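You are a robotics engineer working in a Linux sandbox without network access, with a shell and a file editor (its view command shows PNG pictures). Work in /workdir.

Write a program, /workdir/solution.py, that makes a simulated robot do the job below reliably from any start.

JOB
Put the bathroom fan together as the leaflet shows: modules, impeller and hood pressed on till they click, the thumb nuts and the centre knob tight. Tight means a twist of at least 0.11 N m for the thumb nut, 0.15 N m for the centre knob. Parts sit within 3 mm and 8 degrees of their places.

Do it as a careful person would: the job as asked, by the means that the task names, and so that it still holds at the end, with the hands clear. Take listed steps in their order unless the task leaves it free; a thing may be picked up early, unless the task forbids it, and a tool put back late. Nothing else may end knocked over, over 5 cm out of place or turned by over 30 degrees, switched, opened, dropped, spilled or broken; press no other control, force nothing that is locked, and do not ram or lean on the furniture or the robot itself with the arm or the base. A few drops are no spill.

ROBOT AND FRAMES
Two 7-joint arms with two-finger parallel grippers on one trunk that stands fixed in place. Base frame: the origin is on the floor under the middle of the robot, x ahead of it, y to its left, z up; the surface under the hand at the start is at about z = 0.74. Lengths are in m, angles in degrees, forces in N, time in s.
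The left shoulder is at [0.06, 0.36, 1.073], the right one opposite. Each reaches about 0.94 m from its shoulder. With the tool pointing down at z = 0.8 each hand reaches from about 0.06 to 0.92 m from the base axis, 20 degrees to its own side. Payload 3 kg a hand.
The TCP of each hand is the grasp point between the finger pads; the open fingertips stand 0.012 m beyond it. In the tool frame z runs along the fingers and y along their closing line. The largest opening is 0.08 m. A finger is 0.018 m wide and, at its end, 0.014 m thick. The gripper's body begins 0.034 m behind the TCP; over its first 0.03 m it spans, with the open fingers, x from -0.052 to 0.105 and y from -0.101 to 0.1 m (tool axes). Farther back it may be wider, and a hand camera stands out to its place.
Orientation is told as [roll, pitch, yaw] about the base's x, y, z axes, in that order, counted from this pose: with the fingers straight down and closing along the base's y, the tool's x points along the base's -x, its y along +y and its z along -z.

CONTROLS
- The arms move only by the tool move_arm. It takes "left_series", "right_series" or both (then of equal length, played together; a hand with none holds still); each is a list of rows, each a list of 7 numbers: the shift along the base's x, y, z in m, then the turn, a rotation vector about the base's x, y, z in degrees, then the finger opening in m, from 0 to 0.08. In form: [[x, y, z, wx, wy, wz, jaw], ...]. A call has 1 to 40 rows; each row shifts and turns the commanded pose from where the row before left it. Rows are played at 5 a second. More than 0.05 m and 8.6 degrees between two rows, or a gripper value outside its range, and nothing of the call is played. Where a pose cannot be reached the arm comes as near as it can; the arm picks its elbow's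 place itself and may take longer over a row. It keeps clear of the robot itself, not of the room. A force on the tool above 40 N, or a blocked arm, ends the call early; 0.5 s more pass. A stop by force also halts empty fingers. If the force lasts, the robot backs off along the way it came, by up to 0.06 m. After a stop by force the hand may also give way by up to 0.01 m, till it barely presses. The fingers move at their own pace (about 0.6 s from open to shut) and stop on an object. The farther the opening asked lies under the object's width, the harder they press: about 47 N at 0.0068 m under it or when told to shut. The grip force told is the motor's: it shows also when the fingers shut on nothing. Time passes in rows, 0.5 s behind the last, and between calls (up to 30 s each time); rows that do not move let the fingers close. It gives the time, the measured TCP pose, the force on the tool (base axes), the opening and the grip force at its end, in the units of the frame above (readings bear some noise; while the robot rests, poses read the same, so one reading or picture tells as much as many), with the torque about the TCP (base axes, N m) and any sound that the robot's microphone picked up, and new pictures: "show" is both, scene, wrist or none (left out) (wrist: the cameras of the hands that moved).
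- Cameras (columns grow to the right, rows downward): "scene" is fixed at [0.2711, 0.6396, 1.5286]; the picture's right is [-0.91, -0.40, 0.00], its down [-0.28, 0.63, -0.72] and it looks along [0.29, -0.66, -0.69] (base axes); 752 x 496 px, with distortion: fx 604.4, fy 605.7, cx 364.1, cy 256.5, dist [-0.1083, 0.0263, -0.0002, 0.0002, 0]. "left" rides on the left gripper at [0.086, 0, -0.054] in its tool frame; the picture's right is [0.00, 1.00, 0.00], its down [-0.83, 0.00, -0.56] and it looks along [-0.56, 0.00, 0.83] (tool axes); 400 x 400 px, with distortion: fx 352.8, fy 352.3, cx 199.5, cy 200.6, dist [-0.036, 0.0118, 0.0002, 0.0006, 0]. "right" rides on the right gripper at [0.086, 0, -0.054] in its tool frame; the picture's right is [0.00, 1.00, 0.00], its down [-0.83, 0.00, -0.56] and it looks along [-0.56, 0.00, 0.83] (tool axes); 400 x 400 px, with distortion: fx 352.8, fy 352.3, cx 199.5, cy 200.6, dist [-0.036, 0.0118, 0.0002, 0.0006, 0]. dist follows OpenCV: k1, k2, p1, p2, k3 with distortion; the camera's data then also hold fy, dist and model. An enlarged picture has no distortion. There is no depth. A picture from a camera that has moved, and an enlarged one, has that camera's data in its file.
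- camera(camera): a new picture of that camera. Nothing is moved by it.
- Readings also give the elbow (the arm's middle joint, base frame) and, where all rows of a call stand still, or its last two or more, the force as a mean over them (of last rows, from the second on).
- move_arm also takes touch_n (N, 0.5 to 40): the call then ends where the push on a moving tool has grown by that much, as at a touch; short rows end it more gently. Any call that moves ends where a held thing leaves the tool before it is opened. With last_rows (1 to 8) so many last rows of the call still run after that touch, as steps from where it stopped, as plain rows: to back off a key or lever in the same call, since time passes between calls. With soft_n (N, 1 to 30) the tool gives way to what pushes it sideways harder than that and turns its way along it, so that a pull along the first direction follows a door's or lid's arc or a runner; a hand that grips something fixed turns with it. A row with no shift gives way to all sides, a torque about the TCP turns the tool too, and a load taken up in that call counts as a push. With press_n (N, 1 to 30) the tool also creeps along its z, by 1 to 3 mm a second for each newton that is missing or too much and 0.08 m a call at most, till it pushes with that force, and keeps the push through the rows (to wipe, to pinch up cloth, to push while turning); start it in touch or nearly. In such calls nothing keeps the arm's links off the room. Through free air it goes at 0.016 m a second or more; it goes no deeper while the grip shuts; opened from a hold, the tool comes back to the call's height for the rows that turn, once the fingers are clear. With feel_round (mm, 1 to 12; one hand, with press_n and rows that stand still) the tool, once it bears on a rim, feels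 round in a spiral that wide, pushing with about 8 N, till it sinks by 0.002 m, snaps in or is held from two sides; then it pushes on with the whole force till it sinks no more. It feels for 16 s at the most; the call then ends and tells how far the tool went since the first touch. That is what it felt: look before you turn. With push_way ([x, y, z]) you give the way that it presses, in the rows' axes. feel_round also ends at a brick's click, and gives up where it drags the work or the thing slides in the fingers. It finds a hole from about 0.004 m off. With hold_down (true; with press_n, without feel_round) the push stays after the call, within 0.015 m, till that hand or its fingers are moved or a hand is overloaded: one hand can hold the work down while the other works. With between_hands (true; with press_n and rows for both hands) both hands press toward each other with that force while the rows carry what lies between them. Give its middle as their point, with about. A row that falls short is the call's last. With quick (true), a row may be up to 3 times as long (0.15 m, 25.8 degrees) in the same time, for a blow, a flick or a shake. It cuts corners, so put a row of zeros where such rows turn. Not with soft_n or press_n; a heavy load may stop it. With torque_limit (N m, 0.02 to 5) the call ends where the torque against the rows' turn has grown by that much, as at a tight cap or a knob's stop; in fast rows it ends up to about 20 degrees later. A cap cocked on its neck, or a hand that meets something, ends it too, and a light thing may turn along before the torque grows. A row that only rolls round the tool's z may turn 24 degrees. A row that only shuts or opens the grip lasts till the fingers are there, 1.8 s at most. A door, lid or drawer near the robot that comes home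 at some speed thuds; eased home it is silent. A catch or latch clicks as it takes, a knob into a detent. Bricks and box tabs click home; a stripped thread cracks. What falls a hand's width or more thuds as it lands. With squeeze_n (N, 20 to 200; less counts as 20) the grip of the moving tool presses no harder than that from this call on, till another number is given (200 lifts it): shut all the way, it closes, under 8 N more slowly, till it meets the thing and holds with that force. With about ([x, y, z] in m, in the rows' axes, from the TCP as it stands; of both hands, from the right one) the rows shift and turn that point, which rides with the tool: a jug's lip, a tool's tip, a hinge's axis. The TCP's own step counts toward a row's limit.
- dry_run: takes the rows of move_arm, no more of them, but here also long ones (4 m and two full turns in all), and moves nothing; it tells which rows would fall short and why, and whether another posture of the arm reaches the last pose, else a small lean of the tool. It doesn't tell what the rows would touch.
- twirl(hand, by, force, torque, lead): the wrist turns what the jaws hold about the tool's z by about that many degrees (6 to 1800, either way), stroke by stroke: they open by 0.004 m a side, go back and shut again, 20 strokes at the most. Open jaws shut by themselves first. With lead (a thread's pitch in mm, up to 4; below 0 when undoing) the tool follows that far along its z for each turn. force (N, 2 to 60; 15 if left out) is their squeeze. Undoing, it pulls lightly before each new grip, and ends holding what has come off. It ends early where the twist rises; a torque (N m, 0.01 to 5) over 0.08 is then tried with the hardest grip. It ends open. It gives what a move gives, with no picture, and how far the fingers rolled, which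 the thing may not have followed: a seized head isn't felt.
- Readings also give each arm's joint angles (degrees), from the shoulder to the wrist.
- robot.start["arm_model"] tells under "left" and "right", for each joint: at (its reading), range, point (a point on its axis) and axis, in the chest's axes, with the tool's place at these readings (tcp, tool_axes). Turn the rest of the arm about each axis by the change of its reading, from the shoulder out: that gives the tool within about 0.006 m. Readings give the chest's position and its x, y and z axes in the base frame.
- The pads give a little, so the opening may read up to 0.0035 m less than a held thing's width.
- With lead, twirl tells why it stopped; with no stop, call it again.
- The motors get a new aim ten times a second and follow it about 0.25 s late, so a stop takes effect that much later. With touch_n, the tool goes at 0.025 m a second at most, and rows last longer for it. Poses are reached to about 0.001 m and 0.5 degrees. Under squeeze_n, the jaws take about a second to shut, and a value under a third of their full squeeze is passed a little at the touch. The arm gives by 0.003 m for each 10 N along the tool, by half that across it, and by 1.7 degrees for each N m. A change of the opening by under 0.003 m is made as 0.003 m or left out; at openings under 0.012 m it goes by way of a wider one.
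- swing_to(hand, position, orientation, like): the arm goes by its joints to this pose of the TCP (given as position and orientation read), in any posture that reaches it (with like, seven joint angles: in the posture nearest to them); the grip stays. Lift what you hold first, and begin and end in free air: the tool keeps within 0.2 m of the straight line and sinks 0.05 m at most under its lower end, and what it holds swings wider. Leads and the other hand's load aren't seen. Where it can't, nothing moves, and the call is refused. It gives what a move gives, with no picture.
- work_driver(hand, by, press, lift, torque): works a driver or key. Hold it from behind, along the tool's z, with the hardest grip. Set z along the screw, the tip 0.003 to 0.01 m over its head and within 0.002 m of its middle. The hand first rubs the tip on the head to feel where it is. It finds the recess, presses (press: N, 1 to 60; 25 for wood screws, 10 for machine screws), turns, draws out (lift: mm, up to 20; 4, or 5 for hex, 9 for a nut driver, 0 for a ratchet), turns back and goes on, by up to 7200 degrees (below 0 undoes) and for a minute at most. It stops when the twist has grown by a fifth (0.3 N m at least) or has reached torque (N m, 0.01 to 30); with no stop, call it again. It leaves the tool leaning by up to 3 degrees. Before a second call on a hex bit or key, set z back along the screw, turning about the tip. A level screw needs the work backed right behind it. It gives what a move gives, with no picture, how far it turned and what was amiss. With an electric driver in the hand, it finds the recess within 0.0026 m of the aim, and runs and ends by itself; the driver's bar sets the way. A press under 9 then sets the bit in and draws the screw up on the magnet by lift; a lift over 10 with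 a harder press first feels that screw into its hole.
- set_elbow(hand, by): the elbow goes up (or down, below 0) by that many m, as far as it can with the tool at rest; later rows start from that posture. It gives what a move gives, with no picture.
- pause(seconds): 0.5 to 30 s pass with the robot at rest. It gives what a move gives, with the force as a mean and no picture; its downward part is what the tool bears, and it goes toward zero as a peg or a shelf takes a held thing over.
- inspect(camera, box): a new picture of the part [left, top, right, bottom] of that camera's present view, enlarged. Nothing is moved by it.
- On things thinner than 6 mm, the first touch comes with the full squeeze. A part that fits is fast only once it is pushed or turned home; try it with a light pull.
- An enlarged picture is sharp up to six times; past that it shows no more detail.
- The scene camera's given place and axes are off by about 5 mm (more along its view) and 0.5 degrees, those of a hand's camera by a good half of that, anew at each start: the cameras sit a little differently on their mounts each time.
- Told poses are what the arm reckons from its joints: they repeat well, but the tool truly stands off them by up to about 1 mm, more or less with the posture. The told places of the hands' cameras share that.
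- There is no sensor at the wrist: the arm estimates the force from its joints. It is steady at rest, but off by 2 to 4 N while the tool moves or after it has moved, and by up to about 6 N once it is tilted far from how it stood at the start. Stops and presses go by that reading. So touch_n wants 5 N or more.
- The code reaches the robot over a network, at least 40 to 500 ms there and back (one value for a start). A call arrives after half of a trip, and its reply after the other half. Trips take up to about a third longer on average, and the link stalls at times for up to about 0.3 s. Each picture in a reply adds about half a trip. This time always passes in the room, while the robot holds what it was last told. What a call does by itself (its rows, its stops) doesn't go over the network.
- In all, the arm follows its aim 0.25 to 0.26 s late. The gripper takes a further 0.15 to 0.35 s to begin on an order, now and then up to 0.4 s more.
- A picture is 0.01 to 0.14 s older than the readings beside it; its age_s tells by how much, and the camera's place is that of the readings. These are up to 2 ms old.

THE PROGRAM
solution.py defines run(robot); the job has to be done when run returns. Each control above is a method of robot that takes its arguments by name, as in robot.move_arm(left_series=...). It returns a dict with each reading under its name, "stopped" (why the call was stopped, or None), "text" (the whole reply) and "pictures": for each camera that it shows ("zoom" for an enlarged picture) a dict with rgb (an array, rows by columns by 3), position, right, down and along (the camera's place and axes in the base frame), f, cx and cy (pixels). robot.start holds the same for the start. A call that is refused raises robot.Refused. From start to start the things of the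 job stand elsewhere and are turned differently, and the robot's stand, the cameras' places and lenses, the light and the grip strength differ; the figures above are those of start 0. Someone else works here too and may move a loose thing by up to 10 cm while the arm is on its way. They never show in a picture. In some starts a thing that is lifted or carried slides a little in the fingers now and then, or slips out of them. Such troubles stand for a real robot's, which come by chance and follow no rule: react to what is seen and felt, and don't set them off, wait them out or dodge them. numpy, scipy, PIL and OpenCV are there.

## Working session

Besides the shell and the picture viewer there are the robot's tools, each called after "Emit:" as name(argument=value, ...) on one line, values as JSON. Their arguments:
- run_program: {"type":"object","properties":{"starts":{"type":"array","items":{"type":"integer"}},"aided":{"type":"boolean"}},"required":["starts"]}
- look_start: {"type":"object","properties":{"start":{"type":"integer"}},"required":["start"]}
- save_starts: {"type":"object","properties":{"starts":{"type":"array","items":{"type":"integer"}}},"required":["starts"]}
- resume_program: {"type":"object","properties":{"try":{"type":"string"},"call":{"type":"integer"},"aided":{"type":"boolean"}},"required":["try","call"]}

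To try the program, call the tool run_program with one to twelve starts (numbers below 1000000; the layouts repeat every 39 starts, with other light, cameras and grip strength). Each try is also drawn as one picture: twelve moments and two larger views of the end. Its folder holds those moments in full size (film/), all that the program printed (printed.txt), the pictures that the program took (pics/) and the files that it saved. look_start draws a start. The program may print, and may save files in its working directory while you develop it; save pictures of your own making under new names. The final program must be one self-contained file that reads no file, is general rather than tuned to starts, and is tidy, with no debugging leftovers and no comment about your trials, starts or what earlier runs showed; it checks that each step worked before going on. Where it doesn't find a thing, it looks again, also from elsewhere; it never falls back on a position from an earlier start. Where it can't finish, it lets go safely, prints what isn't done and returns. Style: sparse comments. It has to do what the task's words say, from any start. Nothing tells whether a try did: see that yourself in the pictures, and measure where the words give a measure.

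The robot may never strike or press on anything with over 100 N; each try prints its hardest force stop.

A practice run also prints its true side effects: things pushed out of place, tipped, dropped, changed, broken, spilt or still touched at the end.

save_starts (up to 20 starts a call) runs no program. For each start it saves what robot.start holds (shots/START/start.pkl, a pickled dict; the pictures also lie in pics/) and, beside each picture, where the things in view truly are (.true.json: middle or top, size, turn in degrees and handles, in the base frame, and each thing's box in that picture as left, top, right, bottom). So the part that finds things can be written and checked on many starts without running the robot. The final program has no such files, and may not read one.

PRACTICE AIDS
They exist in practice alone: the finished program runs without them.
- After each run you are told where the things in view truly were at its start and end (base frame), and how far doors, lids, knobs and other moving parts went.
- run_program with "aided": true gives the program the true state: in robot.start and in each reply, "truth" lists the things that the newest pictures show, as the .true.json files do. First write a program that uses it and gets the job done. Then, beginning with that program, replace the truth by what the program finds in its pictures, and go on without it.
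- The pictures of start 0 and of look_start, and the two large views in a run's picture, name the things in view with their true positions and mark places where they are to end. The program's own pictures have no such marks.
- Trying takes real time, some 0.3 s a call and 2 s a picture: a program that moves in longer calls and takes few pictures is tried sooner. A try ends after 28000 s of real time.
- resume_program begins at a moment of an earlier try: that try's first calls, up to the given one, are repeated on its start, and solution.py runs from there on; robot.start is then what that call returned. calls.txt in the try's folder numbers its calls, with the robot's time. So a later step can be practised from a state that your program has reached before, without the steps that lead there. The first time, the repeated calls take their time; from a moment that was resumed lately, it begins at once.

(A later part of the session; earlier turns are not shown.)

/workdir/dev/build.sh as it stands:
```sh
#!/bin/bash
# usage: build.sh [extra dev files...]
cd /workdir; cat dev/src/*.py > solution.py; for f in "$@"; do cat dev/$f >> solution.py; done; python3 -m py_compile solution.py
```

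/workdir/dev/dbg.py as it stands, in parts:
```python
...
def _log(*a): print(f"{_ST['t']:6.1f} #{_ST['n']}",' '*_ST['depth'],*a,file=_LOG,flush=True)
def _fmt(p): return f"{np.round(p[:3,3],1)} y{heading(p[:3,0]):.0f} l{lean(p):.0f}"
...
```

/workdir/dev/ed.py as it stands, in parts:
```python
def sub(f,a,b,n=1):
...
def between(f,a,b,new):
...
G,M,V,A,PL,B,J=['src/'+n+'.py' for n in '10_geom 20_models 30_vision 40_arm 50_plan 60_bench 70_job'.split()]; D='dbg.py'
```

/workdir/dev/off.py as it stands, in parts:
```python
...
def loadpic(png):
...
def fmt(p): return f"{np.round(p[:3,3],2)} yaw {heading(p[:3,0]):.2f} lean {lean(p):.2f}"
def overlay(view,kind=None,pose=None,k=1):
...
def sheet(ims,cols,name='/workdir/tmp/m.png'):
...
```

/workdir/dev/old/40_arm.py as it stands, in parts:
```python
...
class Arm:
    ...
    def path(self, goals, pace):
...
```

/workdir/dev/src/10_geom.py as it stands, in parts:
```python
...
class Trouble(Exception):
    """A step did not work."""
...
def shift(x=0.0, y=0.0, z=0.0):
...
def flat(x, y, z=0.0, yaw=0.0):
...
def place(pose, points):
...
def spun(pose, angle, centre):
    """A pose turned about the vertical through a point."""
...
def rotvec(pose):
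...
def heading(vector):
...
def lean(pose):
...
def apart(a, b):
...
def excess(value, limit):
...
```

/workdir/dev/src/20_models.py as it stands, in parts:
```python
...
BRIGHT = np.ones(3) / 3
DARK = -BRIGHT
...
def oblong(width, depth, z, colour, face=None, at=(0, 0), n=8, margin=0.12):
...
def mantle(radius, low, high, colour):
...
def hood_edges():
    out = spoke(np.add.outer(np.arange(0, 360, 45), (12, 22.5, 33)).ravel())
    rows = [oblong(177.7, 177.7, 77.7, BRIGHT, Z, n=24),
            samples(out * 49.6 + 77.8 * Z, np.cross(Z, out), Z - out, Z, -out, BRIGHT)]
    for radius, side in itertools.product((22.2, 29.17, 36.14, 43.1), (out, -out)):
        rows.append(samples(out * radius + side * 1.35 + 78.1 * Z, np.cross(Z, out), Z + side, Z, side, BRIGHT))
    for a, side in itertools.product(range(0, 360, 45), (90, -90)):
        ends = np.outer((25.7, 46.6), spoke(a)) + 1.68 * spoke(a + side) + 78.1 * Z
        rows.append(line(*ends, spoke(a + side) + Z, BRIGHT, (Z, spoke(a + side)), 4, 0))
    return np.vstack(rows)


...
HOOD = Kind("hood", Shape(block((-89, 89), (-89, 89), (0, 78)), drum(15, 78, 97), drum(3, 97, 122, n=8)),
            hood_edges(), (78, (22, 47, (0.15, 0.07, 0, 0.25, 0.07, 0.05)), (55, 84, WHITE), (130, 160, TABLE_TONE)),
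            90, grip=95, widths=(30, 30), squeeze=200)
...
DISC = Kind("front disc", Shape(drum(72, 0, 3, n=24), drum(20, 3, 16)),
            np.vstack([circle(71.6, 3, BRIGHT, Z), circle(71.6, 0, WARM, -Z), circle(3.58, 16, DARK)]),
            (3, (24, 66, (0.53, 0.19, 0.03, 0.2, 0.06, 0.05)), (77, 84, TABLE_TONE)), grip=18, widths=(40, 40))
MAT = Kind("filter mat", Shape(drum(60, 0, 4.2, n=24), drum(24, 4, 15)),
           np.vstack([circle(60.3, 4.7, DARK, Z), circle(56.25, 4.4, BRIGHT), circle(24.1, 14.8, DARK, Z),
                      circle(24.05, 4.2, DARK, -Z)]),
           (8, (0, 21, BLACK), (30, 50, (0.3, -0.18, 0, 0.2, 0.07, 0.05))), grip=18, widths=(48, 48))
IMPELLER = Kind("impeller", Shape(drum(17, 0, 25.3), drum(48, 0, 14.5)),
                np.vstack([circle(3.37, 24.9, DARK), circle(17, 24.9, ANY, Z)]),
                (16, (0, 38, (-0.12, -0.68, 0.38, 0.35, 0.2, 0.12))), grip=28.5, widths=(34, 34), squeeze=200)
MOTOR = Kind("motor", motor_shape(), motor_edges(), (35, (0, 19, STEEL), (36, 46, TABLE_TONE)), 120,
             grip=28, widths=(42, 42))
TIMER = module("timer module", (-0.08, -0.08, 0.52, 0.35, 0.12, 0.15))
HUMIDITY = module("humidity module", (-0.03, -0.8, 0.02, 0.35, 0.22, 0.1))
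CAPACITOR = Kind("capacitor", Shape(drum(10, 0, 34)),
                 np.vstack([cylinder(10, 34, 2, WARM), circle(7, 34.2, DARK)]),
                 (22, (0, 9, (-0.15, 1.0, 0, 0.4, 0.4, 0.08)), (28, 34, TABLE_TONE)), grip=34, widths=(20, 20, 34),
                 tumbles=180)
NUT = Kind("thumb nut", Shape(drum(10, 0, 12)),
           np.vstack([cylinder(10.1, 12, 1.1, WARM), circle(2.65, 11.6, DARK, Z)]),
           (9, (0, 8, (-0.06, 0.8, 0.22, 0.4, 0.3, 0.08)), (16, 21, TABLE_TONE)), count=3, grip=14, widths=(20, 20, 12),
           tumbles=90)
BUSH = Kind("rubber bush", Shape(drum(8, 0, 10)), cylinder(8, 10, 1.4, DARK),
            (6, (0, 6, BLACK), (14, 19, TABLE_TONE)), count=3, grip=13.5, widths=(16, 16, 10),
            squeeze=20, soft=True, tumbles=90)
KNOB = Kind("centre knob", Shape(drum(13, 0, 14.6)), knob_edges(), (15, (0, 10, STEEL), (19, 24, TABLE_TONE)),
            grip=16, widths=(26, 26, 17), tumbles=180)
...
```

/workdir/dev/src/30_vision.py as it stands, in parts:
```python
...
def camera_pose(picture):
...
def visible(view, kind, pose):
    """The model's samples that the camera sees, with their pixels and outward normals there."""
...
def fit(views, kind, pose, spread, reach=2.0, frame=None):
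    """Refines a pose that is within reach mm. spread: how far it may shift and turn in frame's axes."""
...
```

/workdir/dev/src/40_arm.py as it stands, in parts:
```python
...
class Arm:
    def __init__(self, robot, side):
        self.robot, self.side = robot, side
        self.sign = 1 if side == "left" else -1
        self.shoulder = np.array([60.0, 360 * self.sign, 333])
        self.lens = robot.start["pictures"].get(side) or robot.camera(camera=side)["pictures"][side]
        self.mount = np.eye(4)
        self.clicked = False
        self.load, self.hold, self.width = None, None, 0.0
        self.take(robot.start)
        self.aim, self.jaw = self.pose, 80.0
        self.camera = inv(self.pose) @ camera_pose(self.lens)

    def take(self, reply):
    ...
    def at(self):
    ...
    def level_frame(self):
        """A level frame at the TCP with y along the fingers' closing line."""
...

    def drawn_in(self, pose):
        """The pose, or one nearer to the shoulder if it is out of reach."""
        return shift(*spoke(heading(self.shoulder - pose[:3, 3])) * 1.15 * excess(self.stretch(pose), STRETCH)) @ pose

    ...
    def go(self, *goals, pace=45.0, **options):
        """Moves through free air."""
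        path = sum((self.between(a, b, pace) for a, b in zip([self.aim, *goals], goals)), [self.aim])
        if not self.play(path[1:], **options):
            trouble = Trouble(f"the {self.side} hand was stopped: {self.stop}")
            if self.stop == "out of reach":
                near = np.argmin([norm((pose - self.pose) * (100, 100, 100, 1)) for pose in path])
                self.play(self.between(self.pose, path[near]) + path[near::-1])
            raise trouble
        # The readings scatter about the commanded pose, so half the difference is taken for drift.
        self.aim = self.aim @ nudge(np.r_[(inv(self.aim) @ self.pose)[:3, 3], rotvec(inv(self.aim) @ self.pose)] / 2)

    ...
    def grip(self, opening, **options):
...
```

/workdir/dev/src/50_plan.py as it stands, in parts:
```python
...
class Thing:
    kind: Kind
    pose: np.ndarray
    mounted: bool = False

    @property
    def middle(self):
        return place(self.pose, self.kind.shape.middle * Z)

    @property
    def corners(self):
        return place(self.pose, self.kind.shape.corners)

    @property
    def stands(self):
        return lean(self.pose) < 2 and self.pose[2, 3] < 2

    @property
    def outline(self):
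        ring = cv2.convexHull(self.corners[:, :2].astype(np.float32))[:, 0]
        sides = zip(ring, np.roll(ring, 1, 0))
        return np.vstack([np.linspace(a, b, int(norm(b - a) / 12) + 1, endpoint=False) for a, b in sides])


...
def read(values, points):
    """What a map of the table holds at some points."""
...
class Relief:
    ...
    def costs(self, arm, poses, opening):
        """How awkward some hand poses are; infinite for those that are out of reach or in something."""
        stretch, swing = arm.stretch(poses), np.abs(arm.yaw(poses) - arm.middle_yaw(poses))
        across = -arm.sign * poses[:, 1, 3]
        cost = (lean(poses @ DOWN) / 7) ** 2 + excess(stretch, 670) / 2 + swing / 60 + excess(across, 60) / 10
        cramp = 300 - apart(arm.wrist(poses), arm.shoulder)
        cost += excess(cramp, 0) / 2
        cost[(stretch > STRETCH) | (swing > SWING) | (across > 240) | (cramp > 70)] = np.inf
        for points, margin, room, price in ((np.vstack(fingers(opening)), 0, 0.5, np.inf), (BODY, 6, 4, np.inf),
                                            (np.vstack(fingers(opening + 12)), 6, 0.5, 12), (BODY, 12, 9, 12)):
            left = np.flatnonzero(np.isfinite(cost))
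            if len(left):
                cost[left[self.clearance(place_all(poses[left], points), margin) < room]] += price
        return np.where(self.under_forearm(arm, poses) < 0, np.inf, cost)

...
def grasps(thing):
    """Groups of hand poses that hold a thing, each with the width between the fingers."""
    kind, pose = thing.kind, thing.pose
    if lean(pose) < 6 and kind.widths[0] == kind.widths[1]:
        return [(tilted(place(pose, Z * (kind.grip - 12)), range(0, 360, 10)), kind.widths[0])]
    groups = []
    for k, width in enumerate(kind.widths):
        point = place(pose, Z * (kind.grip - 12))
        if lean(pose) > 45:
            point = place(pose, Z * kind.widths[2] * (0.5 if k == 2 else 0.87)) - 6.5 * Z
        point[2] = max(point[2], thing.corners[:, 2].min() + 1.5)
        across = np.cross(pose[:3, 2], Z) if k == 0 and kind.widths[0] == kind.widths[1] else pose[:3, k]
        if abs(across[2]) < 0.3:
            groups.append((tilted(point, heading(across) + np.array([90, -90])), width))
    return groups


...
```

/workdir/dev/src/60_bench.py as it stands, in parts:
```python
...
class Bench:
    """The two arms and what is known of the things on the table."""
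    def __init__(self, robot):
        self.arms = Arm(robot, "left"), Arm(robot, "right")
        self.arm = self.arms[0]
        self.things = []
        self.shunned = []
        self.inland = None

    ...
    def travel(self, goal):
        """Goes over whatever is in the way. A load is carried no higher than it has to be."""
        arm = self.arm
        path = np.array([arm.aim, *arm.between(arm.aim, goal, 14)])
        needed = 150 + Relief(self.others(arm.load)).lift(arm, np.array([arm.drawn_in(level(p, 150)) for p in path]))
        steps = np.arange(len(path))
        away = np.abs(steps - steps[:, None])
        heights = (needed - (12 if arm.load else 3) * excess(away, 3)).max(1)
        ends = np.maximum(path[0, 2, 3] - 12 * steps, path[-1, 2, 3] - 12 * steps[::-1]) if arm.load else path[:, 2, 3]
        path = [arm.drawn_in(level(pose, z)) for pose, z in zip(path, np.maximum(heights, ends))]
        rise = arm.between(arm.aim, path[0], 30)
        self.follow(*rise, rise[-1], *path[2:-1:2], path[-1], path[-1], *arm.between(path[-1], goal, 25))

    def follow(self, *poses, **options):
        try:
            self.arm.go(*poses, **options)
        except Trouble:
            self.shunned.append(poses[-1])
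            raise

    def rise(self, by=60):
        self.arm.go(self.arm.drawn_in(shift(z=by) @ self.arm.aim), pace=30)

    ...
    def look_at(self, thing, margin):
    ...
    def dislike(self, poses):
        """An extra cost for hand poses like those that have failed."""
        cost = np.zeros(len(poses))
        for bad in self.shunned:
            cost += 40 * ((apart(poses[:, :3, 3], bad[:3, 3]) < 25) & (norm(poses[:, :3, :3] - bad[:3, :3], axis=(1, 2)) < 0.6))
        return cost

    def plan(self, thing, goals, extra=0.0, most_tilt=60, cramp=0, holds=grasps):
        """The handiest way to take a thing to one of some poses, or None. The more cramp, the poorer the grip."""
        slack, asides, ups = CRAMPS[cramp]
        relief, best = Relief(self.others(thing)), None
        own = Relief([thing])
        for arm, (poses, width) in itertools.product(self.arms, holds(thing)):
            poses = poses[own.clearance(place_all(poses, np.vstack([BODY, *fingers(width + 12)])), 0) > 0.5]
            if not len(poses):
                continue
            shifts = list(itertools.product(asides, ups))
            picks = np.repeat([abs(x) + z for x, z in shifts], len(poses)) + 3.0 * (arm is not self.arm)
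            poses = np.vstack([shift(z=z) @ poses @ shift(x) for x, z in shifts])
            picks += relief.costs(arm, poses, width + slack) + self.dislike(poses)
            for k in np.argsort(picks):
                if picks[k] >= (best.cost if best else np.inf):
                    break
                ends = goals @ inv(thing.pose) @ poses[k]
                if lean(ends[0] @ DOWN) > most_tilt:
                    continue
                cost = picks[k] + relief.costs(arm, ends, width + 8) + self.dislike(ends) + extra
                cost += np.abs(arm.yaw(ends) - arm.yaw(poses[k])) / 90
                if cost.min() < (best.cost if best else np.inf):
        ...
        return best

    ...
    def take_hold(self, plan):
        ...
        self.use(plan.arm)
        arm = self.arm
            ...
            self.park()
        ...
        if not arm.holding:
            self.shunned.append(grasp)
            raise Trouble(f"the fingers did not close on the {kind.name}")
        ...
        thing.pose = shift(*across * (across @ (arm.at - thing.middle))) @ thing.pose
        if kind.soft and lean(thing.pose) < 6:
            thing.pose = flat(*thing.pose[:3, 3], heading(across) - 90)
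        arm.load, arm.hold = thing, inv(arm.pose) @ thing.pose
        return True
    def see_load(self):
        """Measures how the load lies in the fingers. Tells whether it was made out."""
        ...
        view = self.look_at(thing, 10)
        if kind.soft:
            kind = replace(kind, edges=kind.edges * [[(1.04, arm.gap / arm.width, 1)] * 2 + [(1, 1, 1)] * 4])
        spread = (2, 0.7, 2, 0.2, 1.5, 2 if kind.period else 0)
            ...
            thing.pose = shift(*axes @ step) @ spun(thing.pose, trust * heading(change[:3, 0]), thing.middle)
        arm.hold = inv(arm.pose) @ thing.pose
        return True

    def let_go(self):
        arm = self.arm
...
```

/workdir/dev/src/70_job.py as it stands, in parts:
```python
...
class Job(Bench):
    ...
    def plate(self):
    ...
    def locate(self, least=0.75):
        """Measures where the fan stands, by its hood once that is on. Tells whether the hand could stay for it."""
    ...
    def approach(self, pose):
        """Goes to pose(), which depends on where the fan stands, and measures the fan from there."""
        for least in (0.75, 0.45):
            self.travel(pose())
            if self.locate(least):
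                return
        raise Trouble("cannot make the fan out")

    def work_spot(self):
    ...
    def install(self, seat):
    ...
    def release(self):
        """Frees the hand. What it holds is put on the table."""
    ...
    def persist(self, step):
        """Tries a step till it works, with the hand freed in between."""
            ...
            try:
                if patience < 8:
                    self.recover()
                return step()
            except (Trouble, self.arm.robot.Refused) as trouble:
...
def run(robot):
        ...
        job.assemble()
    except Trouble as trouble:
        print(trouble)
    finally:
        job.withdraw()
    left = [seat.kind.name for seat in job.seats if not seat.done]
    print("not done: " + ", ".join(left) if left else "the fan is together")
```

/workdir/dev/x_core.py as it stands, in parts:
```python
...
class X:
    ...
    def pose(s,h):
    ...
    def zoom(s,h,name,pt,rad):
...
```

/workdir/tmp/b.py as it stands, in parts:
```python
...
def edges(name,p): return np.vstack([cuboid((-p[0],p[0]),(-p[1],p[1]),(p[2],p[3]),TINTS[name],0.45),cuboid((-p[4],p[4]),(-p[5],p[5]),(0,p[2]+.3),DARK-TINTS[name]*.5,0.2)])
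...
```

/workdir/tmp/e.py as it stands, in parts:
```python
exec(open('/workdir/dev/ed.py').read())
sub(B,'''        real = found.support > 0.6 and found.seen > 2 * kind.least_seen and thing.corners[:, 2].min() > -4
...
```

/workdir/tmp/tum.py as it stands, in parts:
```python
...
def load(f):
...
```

View /workdir/tmp/m.png

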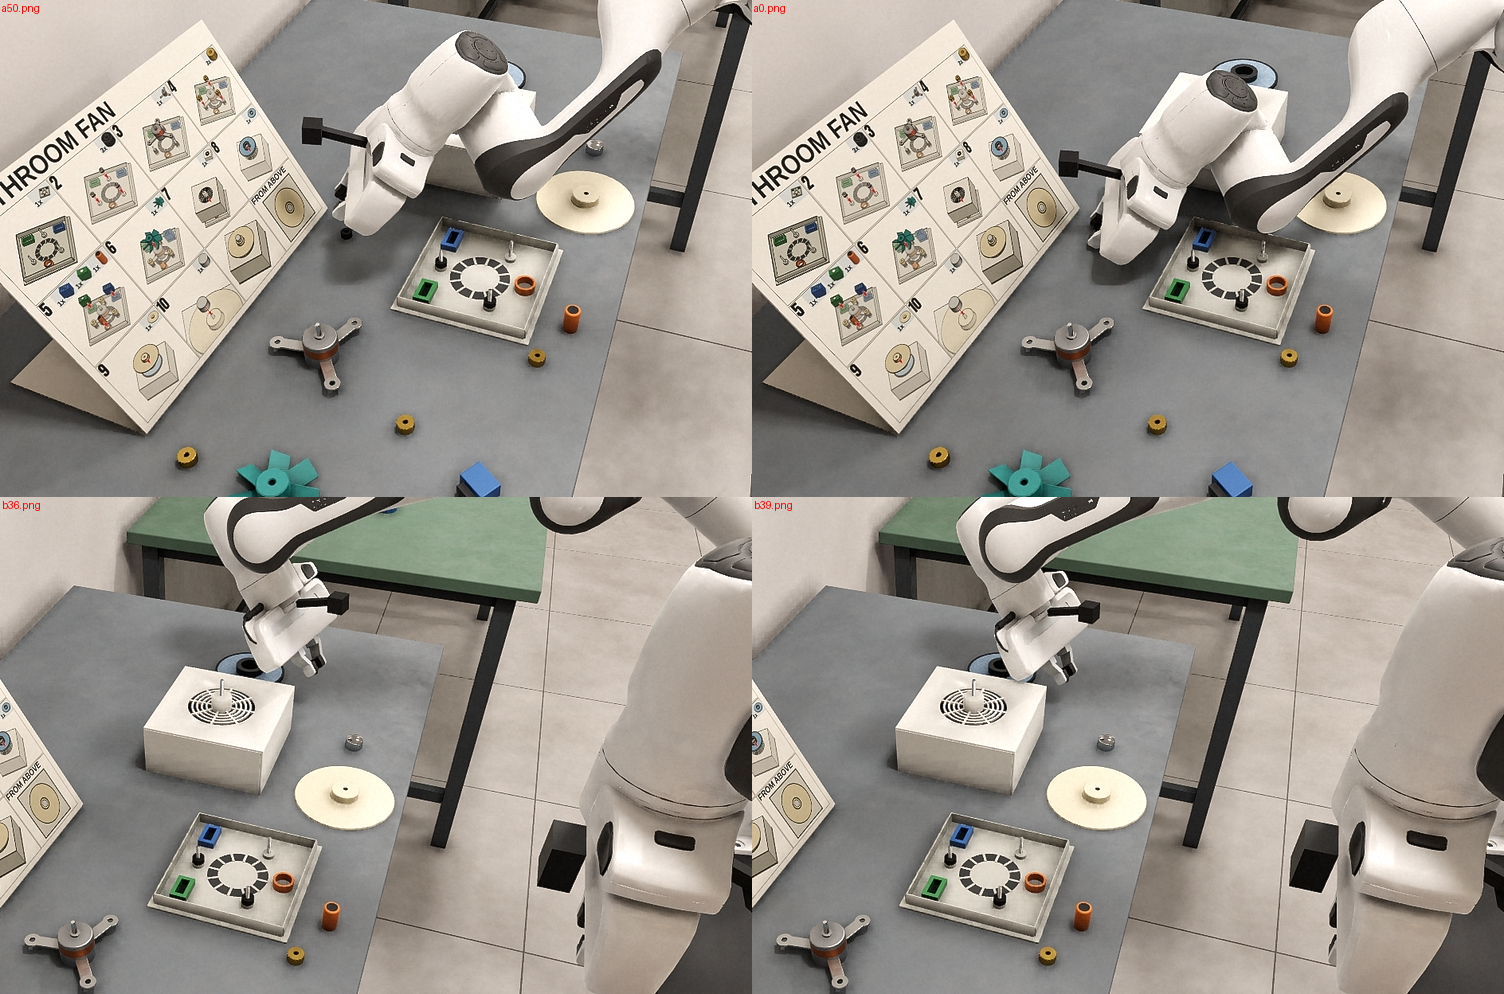

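```bash
cd /workdir; cp -r dev/src dev/old/src_047; python3 - <<'E'
exec(open('/workdir/dev/ed.py').read())
sub(B,"""        if kind.soft and lean(thing.pose) < 6:
            thing.pose = flat(*thing.pose[:3, 3], heading(across) - 90)
""","")
between(B,"        if kind.soft:\n            kind = replace","        arm.hold = inv(arm.pose) @ thing.pose\n        return True\n\n    def let_go","""        axes = arm.level_frame[:3, :3]
        if kind.soft:
            own = thing.pose[:3, :3].T @ axes
            oval = own @ np.diag((1.04, arm.gap / arm.width, 1)) @ own.T
            kind = replace(kind, edges=np.hstack([kind.edges[:, :2] @ oval, kind.edges[:, 2:]]))
        spread, tries = (2, 0.7, 2, 0.2, 1.5, 2 if kind.period else 0), []
        for sunk, angle in itertools.product((0, 3, 6), range(-15, 16, 3) if kind.period else [0]):
            start = shift(z=-sunk) @ spun(thing.pose, angle, thing.middle)
            found = fit([view], kind, start, spread, 3.0, arm.level_frame)
            tries.append((found.support + 0.1 * (sunk == 0) - 0.003 * abs(angle), found))
        found = max(tries, key=lambda pair: pair[0])[1]
        if found.support < 0.45:
            return False
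        change, trust = found.pose @ inv(thing.pose), min(1, 2.5 * (found.support - 0.4))
        if found.support > 0.8 and lean(change) > 4:
            thing.pose = found.pose
        else:
            thing.pose = spun(thing.pose, trust * heading(change[:3, 0]), thing.middle)
            # The picture shows well only what lies across the line of sight. What slides, slides down.
            seen = visible(view, kind, found.pose)[0][:, 0].mean(0)
            slid = (place(found.pose, seen) - place(thing.pose, seen)) @ axes
            across = np.cross((place(thing.pose, seen) - view.pose[:3, 3]) @ axes, Y)
            across /= norm(across)
            off = slid @ across
            doubt = np.array((0.5, 0, 8) if off < -1.2 else (4, 0, 0.5) if off > 1.5 else (0.4, 0, 0.16))
            step = off * doubt * across / (doubt @ across ** 2 + 0.16 / trust) + 0.8 * trust * slid[1] * Y
            thing.pose = shift(*axes @ step) @ thing.pose
""")
sub(M,"    rows = [oblong(177.7, 177.7, 77.7, BRIGHT, Z, n=24),\n","    rows = [oblong(177.7, 177.7, 77.7, BRIGHT, Z, n=24), mantle(3, 114, 121.5, DARK),\n")
sub(J,"""            if self.locate(least):
                return
        raise Trouble("cannot make the fan out")
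""","""            if self.locate(least):
                return
        self.travel(pose())
""")
sub(J,'''and measures the fan from there."""''','''and measures the fan from there if it can."""''')
sub(B,"""        except Trouble:
            self.shunned.append(poses[-1])
            raise
""","""        except Trouble as trouble:
            if "left the tool" not in str(trouble):
                self.shunned.append((poses[-1], np.inf if "out of reach" in str(trouble) else 40))
            raise
""")
between(B,"        for bad in self.shunned:","        return cost\n\n    def plan(","""        for bad, price in self.shunned:
            turned = norm(poses[:, :3, :3] - bad[:3, :3], axis=(1, 2))
            cost[(apart(poses[:, :3, 3], bad[:3, 3]) < 25) & (turned < 0.6)] += price
""")
sub(B,"self.shunned.append(grasp)","self.shunned.append((grasp, 40))")
E
cat dev/ed.py; sed -n '/def see_load/,/def let_go/p' dev/src/60_bench.py; grep -n "dislike" dev/src/*.py
```

```text
def sub(f,a,b,n=1):
    p='/workdir/dev/'+f; s=open(p).read(); assert s.count(a)>=1,(f,a); open(p,'w').write(s.replace(a,b) if n==0 else s.replace(a,b,n))
def between(f,a,b,new):
    p='/workdir/dev/'+f; s=open(p).read(); i=s.index(a); j=s.index(b,i+1) if b else len(s); open(p,'w').write(s[:i]+new+s[j:])
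G,M,V,A,PL,B,J=['src/'+n+'.py' for n in '10_geom 20_models 30_vision 40_arm 50_plan 60_bench 70_job'.split()]; D='dbg.py'
    def see_load(self):
        """Measures how the load lies in the fingers. Tells whether it was made out."""
        arm, thing, kind = self.arm, self.arm.load, self.arm.load.kind
        if not arm.holding:
            raise Trouble(f"the {kind.name} has slipped out")
        view = self.look_at(thing, 10)
        axes = arm.level_frame[:3, :3]
        if kind.soft:
            own = thing.pose[:3, :3].T @ axes
            oval = own @ np.diag((1.04, arm.gap / arm.width, 1)) @ own.T
            kind = replace(kind, edges=np.hstack([kind.edges[:, :2] @ oval, kind.edges[:, 2:]]))
        spread, tries = (2, 0.7, 2, 0.2, 1.5, 2 if kind.period else 0), []
        for sunk, angle in itertools.product((0, 3, 6), range(-15, 16, 3) if kind.period else [0]):
            start = shift(z=-sunk) @ spun(thing.pose, angle, thing.middle)
            found = fit([view], kind, start, spread, 3.0, arm.level_frame)
            tries.append((found.support + 0.1 * (sunk == 0) - 0.003 * abs(angle), found))
        found = max(tries, key=lambda pair: pair[0])[1]
        if found.support < 0.45:
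            return False
        change, trust = found.pose @ inv(thing.pose), min(1, 2.5 * (found.support - 0.4))
        if found.support > 0.8 and lean(change) > 4:
            thing.pose = found.pose
        else:
            thing.pose = spun(thing.pose, trust * heading(change[:3, 0]), thing.middle)
            # The picture shows well only what lies across the line of sight. What slides, slides down.
            seen = visible(view, kind, found.pose)[0][:, 0].mean(0)
            slid = (place(found.pose, seen) - place(thing.pose, seen)) @ axes
            across = np.cross((place(thing.pose, seen) - view.pose[:3, 3]) @ axes, Y)
            across /= norm(across)
            off = slid @ across
            doubt = np.array((0.5, 0, 8) if off < -1.2 else (4, 0, 0.5) if off > 1.5 else (0.4, 0, 0.16))
            step = off * doubt * across / (doubt @ across ** 2 + 0.16 / trust) + 0.8 * trust * slid[1] * Y
            thing.pose = shift(*axes @ step) @ thing.pose
        arm.hold = inv(arm.pose) @ thing.pose
        return True

    def let_go(self):
dev/src/60_bench.py:225:    def dislike(self, poses):
dev/src/60_bench.py:245:            picks += relief.costs(arm, poses, width + slack) + self.dislike(poses)
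dev/src/60_bench.py:252:                cost = picks[k] + relief.costs(arm, ends, width + 8) + self.dislike(ends) + extra
dev/src/70_job.py:118:            cost = fan.costs(arm, poses, 16) + self.dislike(poses)
```

```bash
cd /workdir; python3 - <<'E'
exec(open('/workdir/dev/ed.py').read())
between(B,"    def follow(self","    def rise(","")
between(B,"    def dislike(self","    def plan(self","")
sub(B,"        self.shunned = []\n","")
sub(B," + self.dislike(poses)","")
sub(B," + self.dislike(ends)","")
sub(J," + self.dislike(poses)","")
sub(B,"self.shunned.append((grasp, 40))","arm.shunned.append((grasp, 40))")
sub(B,"self.follow(","arm.go(",0)
sub(J,"self.follow(","arm.go(",0)
sub(A,"        self.clicked = False\n","        self.clicked = False\n        self.shunned = []\n")
sub(A,"""            trouble = Trouble(f"the {self.side} hand was stopped: {self.stop}")
            if self.stop == "out of reach":
""","""            trouble = Trouble(f"the {self.side} hand was stopped: {self.stop}")
            if "left the tool" not in self.stop:
                self.shunned.append((goals[-1], np.inf if self.stop == "out of reach" else 40))
            if self.stop == "out of reach":
""")
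sub(A,"    def drawn_in(self","""    def dislike(self, poses):
        \"\"\"An extra cost for poses like those that have failed.\"\"\"
        cost = np.zeros(len(poses))
        for bad, price in self.shunned:
            near = norm((poses - bad)[:, :3, 3] / (25, 25, 90), axis=1) < 1
            cost[near & (norm((poses - bad)[:, :3, :3], axis=(1, 2)) < 0.6)] += price
        return cost

    def drawn_in(self""")
sub(PL,"        cost += excess(cramp, 0) / 2\n","        cost += excess(cramp, 0) / 2 + arm.dislike(poses)\n")
sub(J,"""            try:
                if patience < 8:
""","""            if patience % 4 == 0:
                for arm in self.arms:
                    arm.shunned.clear()
            try:
                if patience < 8:
""")
sub(M,"""    @property
    def least_seen(self):""","""    @property
    def round_grip(self):
        return self.widths[0] == self.widths[1]

    @property
    def least_seen(self):""")
sub(PL,"kind.widths[0] == kind.widths[1]","kind.round_grip",0)
sub(B,"""        for sunk, angle in itertools.product((0, 3, 6), range(-15, 16, 3) if kind.period else [0]):
""","""        angles = range(-15, 16, 3) if kind.period and kind.round_grip else [0]
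        for sunk, angle in itertools.product((0, 3, 6), angles):
""")
E
grep -n "follow\|arm.go(" dev/src/*.py; dev/build.sh; cat tmp/lib.py | head -40; ls runs/047_start139/pics | sed -n '1,6p'; python3 - <<'E'
import json,glob,numpy as np
fs=sorted(glob.glob('/workdir/runs/047_start139/pics/*zoom.json'))
for f in fs:
    p=json.load(open(f))
    if abs(p['position'][2]-0.93)<.015 or abs(p['position'][2]-0.91)<.012: print(f[-13:],p['position'],round(p['f']))
E
```

```text
dev/src/20_models.py:156:# followed by how much each may vary.
dev/src/60_bench.py:49:        arm.go(*rise, rise[-1], *path[2:-1:2], path[-1], path[-1], *arm.between(path[-1], goal, 25))
dev/src/60_bench.py:52:        self.arm.go(self.arm.drawn_in(shift(z=by) @ self.arm.aim), pace=30)
dev/src/60_bench.py:277:        arm.go(shift(z=55) @ grasp, grasp, touch_n=12)
dev/src/70_job.py:133:            arm.go(shift(z=70) @ grasp, grasp, touch_n=12)
dev/src/70_job.py:200:            arm.go(hand(seat.entry + 18))
dev/src/70_job.py:260:        arm.go(hand(30), hand(1.5), touch_n=12)
exec(open('/workdir/tmp/hold.py').read())
OLD={}
for f in ('10_geom','20_models'): exec(open(f'/workdir/dev/old/src_042/{f}.py').read(),OLD)
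OLDK={k.name:k for k in OLD['KINDS']}
RUNS=[r.split('/')[-1] for r in sorted(glob.glob('/workdir/runs/037_*')+glob.glob('/workdir/runs/042_*'))]
def sees2(run,name):
    P=pics(run); L=open(f'/workdir/runs/{run}/log.txt').read().split('\n'); M={}
    for l in L:
        if m:=re.search(r'calibrate (\w+) \[(.*?)\] \[(.*?)\]',l): M[m[1]]=nudge(np.r_[arr(m[2]),arr(m[3])])
        if m:=re.search(r'take_hold (.*) ([lr])\[',l): side={'l':'left','r':'right'}[m[2]]
        if (m:=re.search(r'#(\d+) +(see|check) '+name+r' (\S+)/\d+ \[(.*?)\] y(-?\d+) l0 err\[(.*?)\]',l)) and float(m[3])>.4:
            p=loadpic(P[int(m[1])]); v=View(p,M[side],[]); 
            yield int(m[1]),m[2],v,flat(*arr(m[4]),float(m[5])),arr(m[4])-arr(m[6])*(1,1,0)

def data(name):
    out=[]
    for run in RUNS:
        try:
          for c,tag,v,pose,true in sees2(run,name):
            if tag=='see' and abs(pose[2,3])<.5: out.append([v,pose,true])
        except AssertionError: pass
    return out
def held(name):
    global seat
    H=[]
    for run in RUNS:
        s=int(run.split('start')[1])%39; seat0=seat; seat=lambda r,side,s=s: seat0(f'x_start{s}',side)
        H+=[q for q in loads(run) if q[1].name==name]; seat=seat0
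    return H
000_left.json
000_left.png
000_right.json
000_right.png
000_scene.json
000_scene.png
542_zoom.json [0.5356, 0.1265, 0.9343] 781
577_zoom.json [0.5358, 0.1273, 0.9333] 777
624_zoom.json [0.6404, 0.025, 0.9097] 345
628_zoom.json [0.6404, 0.025, 0.9103] 345
639_zoom.json [0.637, 0.0256, 0.9297] 345
640_zoom.json [0.6378, 0.0256, 0.9306] 524
645_zoom.json [0.6961, -0.381, 0.9433] 345
649_zoom.json [0.5925, -0.1223, 0.9274] 345
653_zoom.json [0.5921, -0.1217, 0.9311] 345
657_zoom.json [0.5919, -0.123, 0.931] 345
662_zoom.json [0.5919, -0.1203, 0.9305] 345
666_zoom.json [0.5898, -0.1201, 0.9311] 345
670_zoom.json [0.5919, -0.1215, 0.9307] 345
674_zoom.json [0.5894, -0.119, 0.9307] 345
678_zoom.json [0.5914, -0.1221, 0.9309] 345
682_zoom.json [0.5892, -0.1215, 0.9311] 345
686_zoom.json [0.5934, -0.1211, 0.9308] 345
690_zoom.json [0.5928, -0.1206, 0.9311] 345
694_zoom.json [0.5917, -0.124, 0.9316] 345
699_zoom.json [0.5145, 0.1372, 0.9067] 345
730_zoom.json [0.4163, 0.2622, 0.9435] 345
734_zoom.json [0.639, 0.0261, 0.9295] 345
920_zoom.json [0.6277, -0.1441, 0.9291] 628
```

```bash
cd /workdir; cat > tmp/a.py <<'E'
exec(open('/workdir/dev/off.py').read())
d='/workdir/runs/047_start139/'
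class R: start=pickle.load(open('/workdir/shots/22/start.pkl','rb')) if os.path.exists('/workdir/shots/22') else pickle.load(open('/workdir/shots/0/start.pkl','rb'))
st=pickle.load(open(d+'state_588.pkl','rb'))
j=Job(R); a=j.arm=j.arms[1]; a.mount=st['arms'][1][0]; ims=[]
for n in (649,653,657,662,666,670,694):
    p=loadpic(d+f'pics/{n}_zoom.png')
    a.pose=camera_pose(p)@inv(a.camera); a.gap=29; a.width=30
    t=Thing(HOOD,flat(*a.at[:2],a.at[2]-(95 if n==649 else 98),-1.3)); j.things=[t]; a.load=t; a.hold=inv(a.pose)@t.pose
    a.picture=lambda *x:p
    b=t.pose; t0=time.time(); r=j.see_load(); print(n,r,fmt(b),'->',fmt(t.pose),round(time.time()-t0,1))
    v=j.look_at(t,10); ims.append(overlay(v,HOOD,t.pose))
    if n==649: print([(k,round(fit([v],HOOD,spun(t.pose,k,t.middle),(2,.7,2,.2,1.5,.01),1.0,a.level_frame).support,2)) for k in range(-12,13,2)])
sheet(ims[:3],3)
E
python3 tmp/a.py
```

```text
649 True [651.81 -60.    39.86] yaw -1.30 lean 0.00 -> [651.64 -60.14  36.08] yaw -8.44 lean 0.00 0.3
[(-12, np.float64(0.5)), (-10, np.float64(0.72)), (-8, np.float64(0.78)), (-6, np.float64(0.77)), (-4, np.float64(0.77)), (-2, np.float64(0.78)), (0, np.float64(0.99)), (2, np.float64(0.76)), (4, np.float64(0.76)), (6, np.float64(0.75)), (8, np.float64(0.72)), (10, np.float64(0.64)), (12, np.float64(0.55))]
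653 True [651.17 -59.59  40.07] yaw -1.30 lean 0.00 -> [650.77 -59.97  39.84] yaw -8.44 lean 0.00 0.3
657 True [650.99 -60.56  40.36] yaw -1.30 lean 0.00 -> [650.6  -60.93  40.15] yaw -8.44 lean 0.00 0.3
662 True [652.71 -59.49  39.93] yaw -1.30 lean 0.00 -> [652.39 -59.89  39.72] yaw -9.81 lean 0.00 0.3
666 True [650.1  -58.78  40.53] yaw -1.30 lean 0.00 -> [649.79 -59.19  40.32] yaw -9.34 lean 0.00 0.3
670 True [652.02 -60.21  39.88] yaw -1.30 lean 0.00 -> [651.62 -60.54  39.68] yaw -9.68 lean 0.00 0.4
694 True [650.83 -61.92  40.58] yaw -1.30 lean 0.00 -> [650.54 -62.3   40.4 ] yaw -8.85 lean 0.00 0.3
```

View /workdir/tmp/m.png

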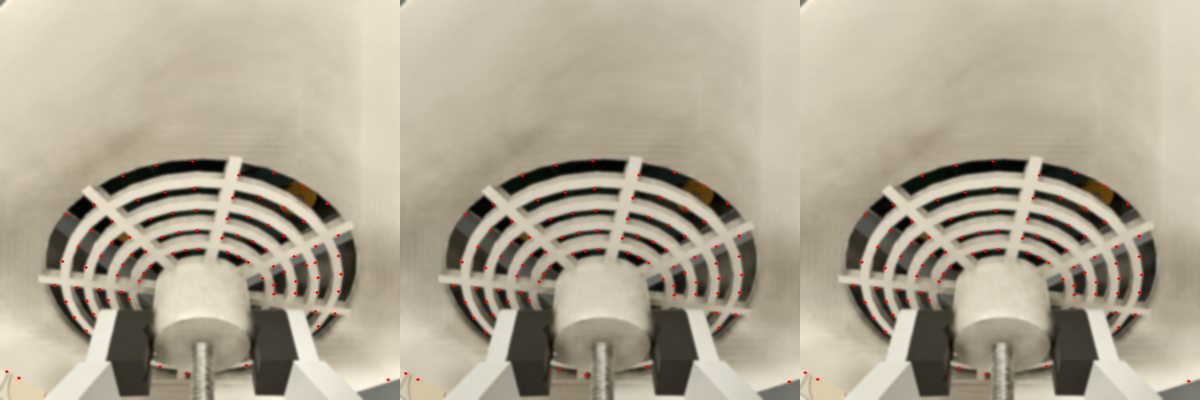

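```bash
cd /workdir; cat > dev/t24.py <<'E'

_RNG={}; _ODDS={BUSH:0,NUT:0,MOTOR:.5,HUMIDITY:.5,TIMER:.5,CAPACITOR:.9,IMPELLER:.9,HOOD:.6,MAT:.7,DISC:.7,KNOB:.9}
_th0=Bench.take_hold
def _take(s,plan):
    r=_th0(s,plan); rng=_RNG.setdefault(0,np.random.default_rng(int(s.plate.middle[0]*10))); t=plan.thing
    if r and not _RNG.get(t.kind.name+str(sum(x.done for x in s.seats))) and rng.random()<_ODDS[t.kind]:
        _RNG[t.kind.name+str(sum(x.done for x in s.seats))]=1; s.arm.drop=rng.uniform(4,22)
    return r
Bench.take_hold=_take
_pl0=Arm.play
def _play(s,poses,**o):
    k=getattr(s,'drop',None)
    if k is None or not s.load or len(poses)<3: return _pl0(s,poses,**o)
    s.drop=None; k=int(min(k,len(poses)-1)); poses=poses[:k+3]
    rows=[np.r_[(b-a)[:3,3]/1000,rotvec(b@inv(a)),(s.width+8)/1000*(i>=k)].round(7).tolist() for i,(a,b) in enumerate(zip([s.aim,*poses],poses))]
    s.take(s.robot.move_arm(**{s.side+'_series':rows+[[0]*6+[(s.width+8)/1000]]*3})); s.aim=s.pose
    _log('TEST DROP',s.load.kind.name,k,_fmt(s.load.pose)); s.grip(0); s.stop='the held thing left the tool'
    return False
Arm.play=_play
def _assemble(s):
    s.persist(s.survey)
    for seat in s.seats:
        try: s.persist(lambda: s.install(seat))
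        except Trouble as e:
            print('GAVE UP',seat.kind.name); _log('GAVE UP'); seat.done=True; s.release()
            if seat.kind in(HOOD,MOTOR): raise
Job.assemble=_assemble
E
dev/build.sh dbg.py t24.py
```

```text
(no output)
```

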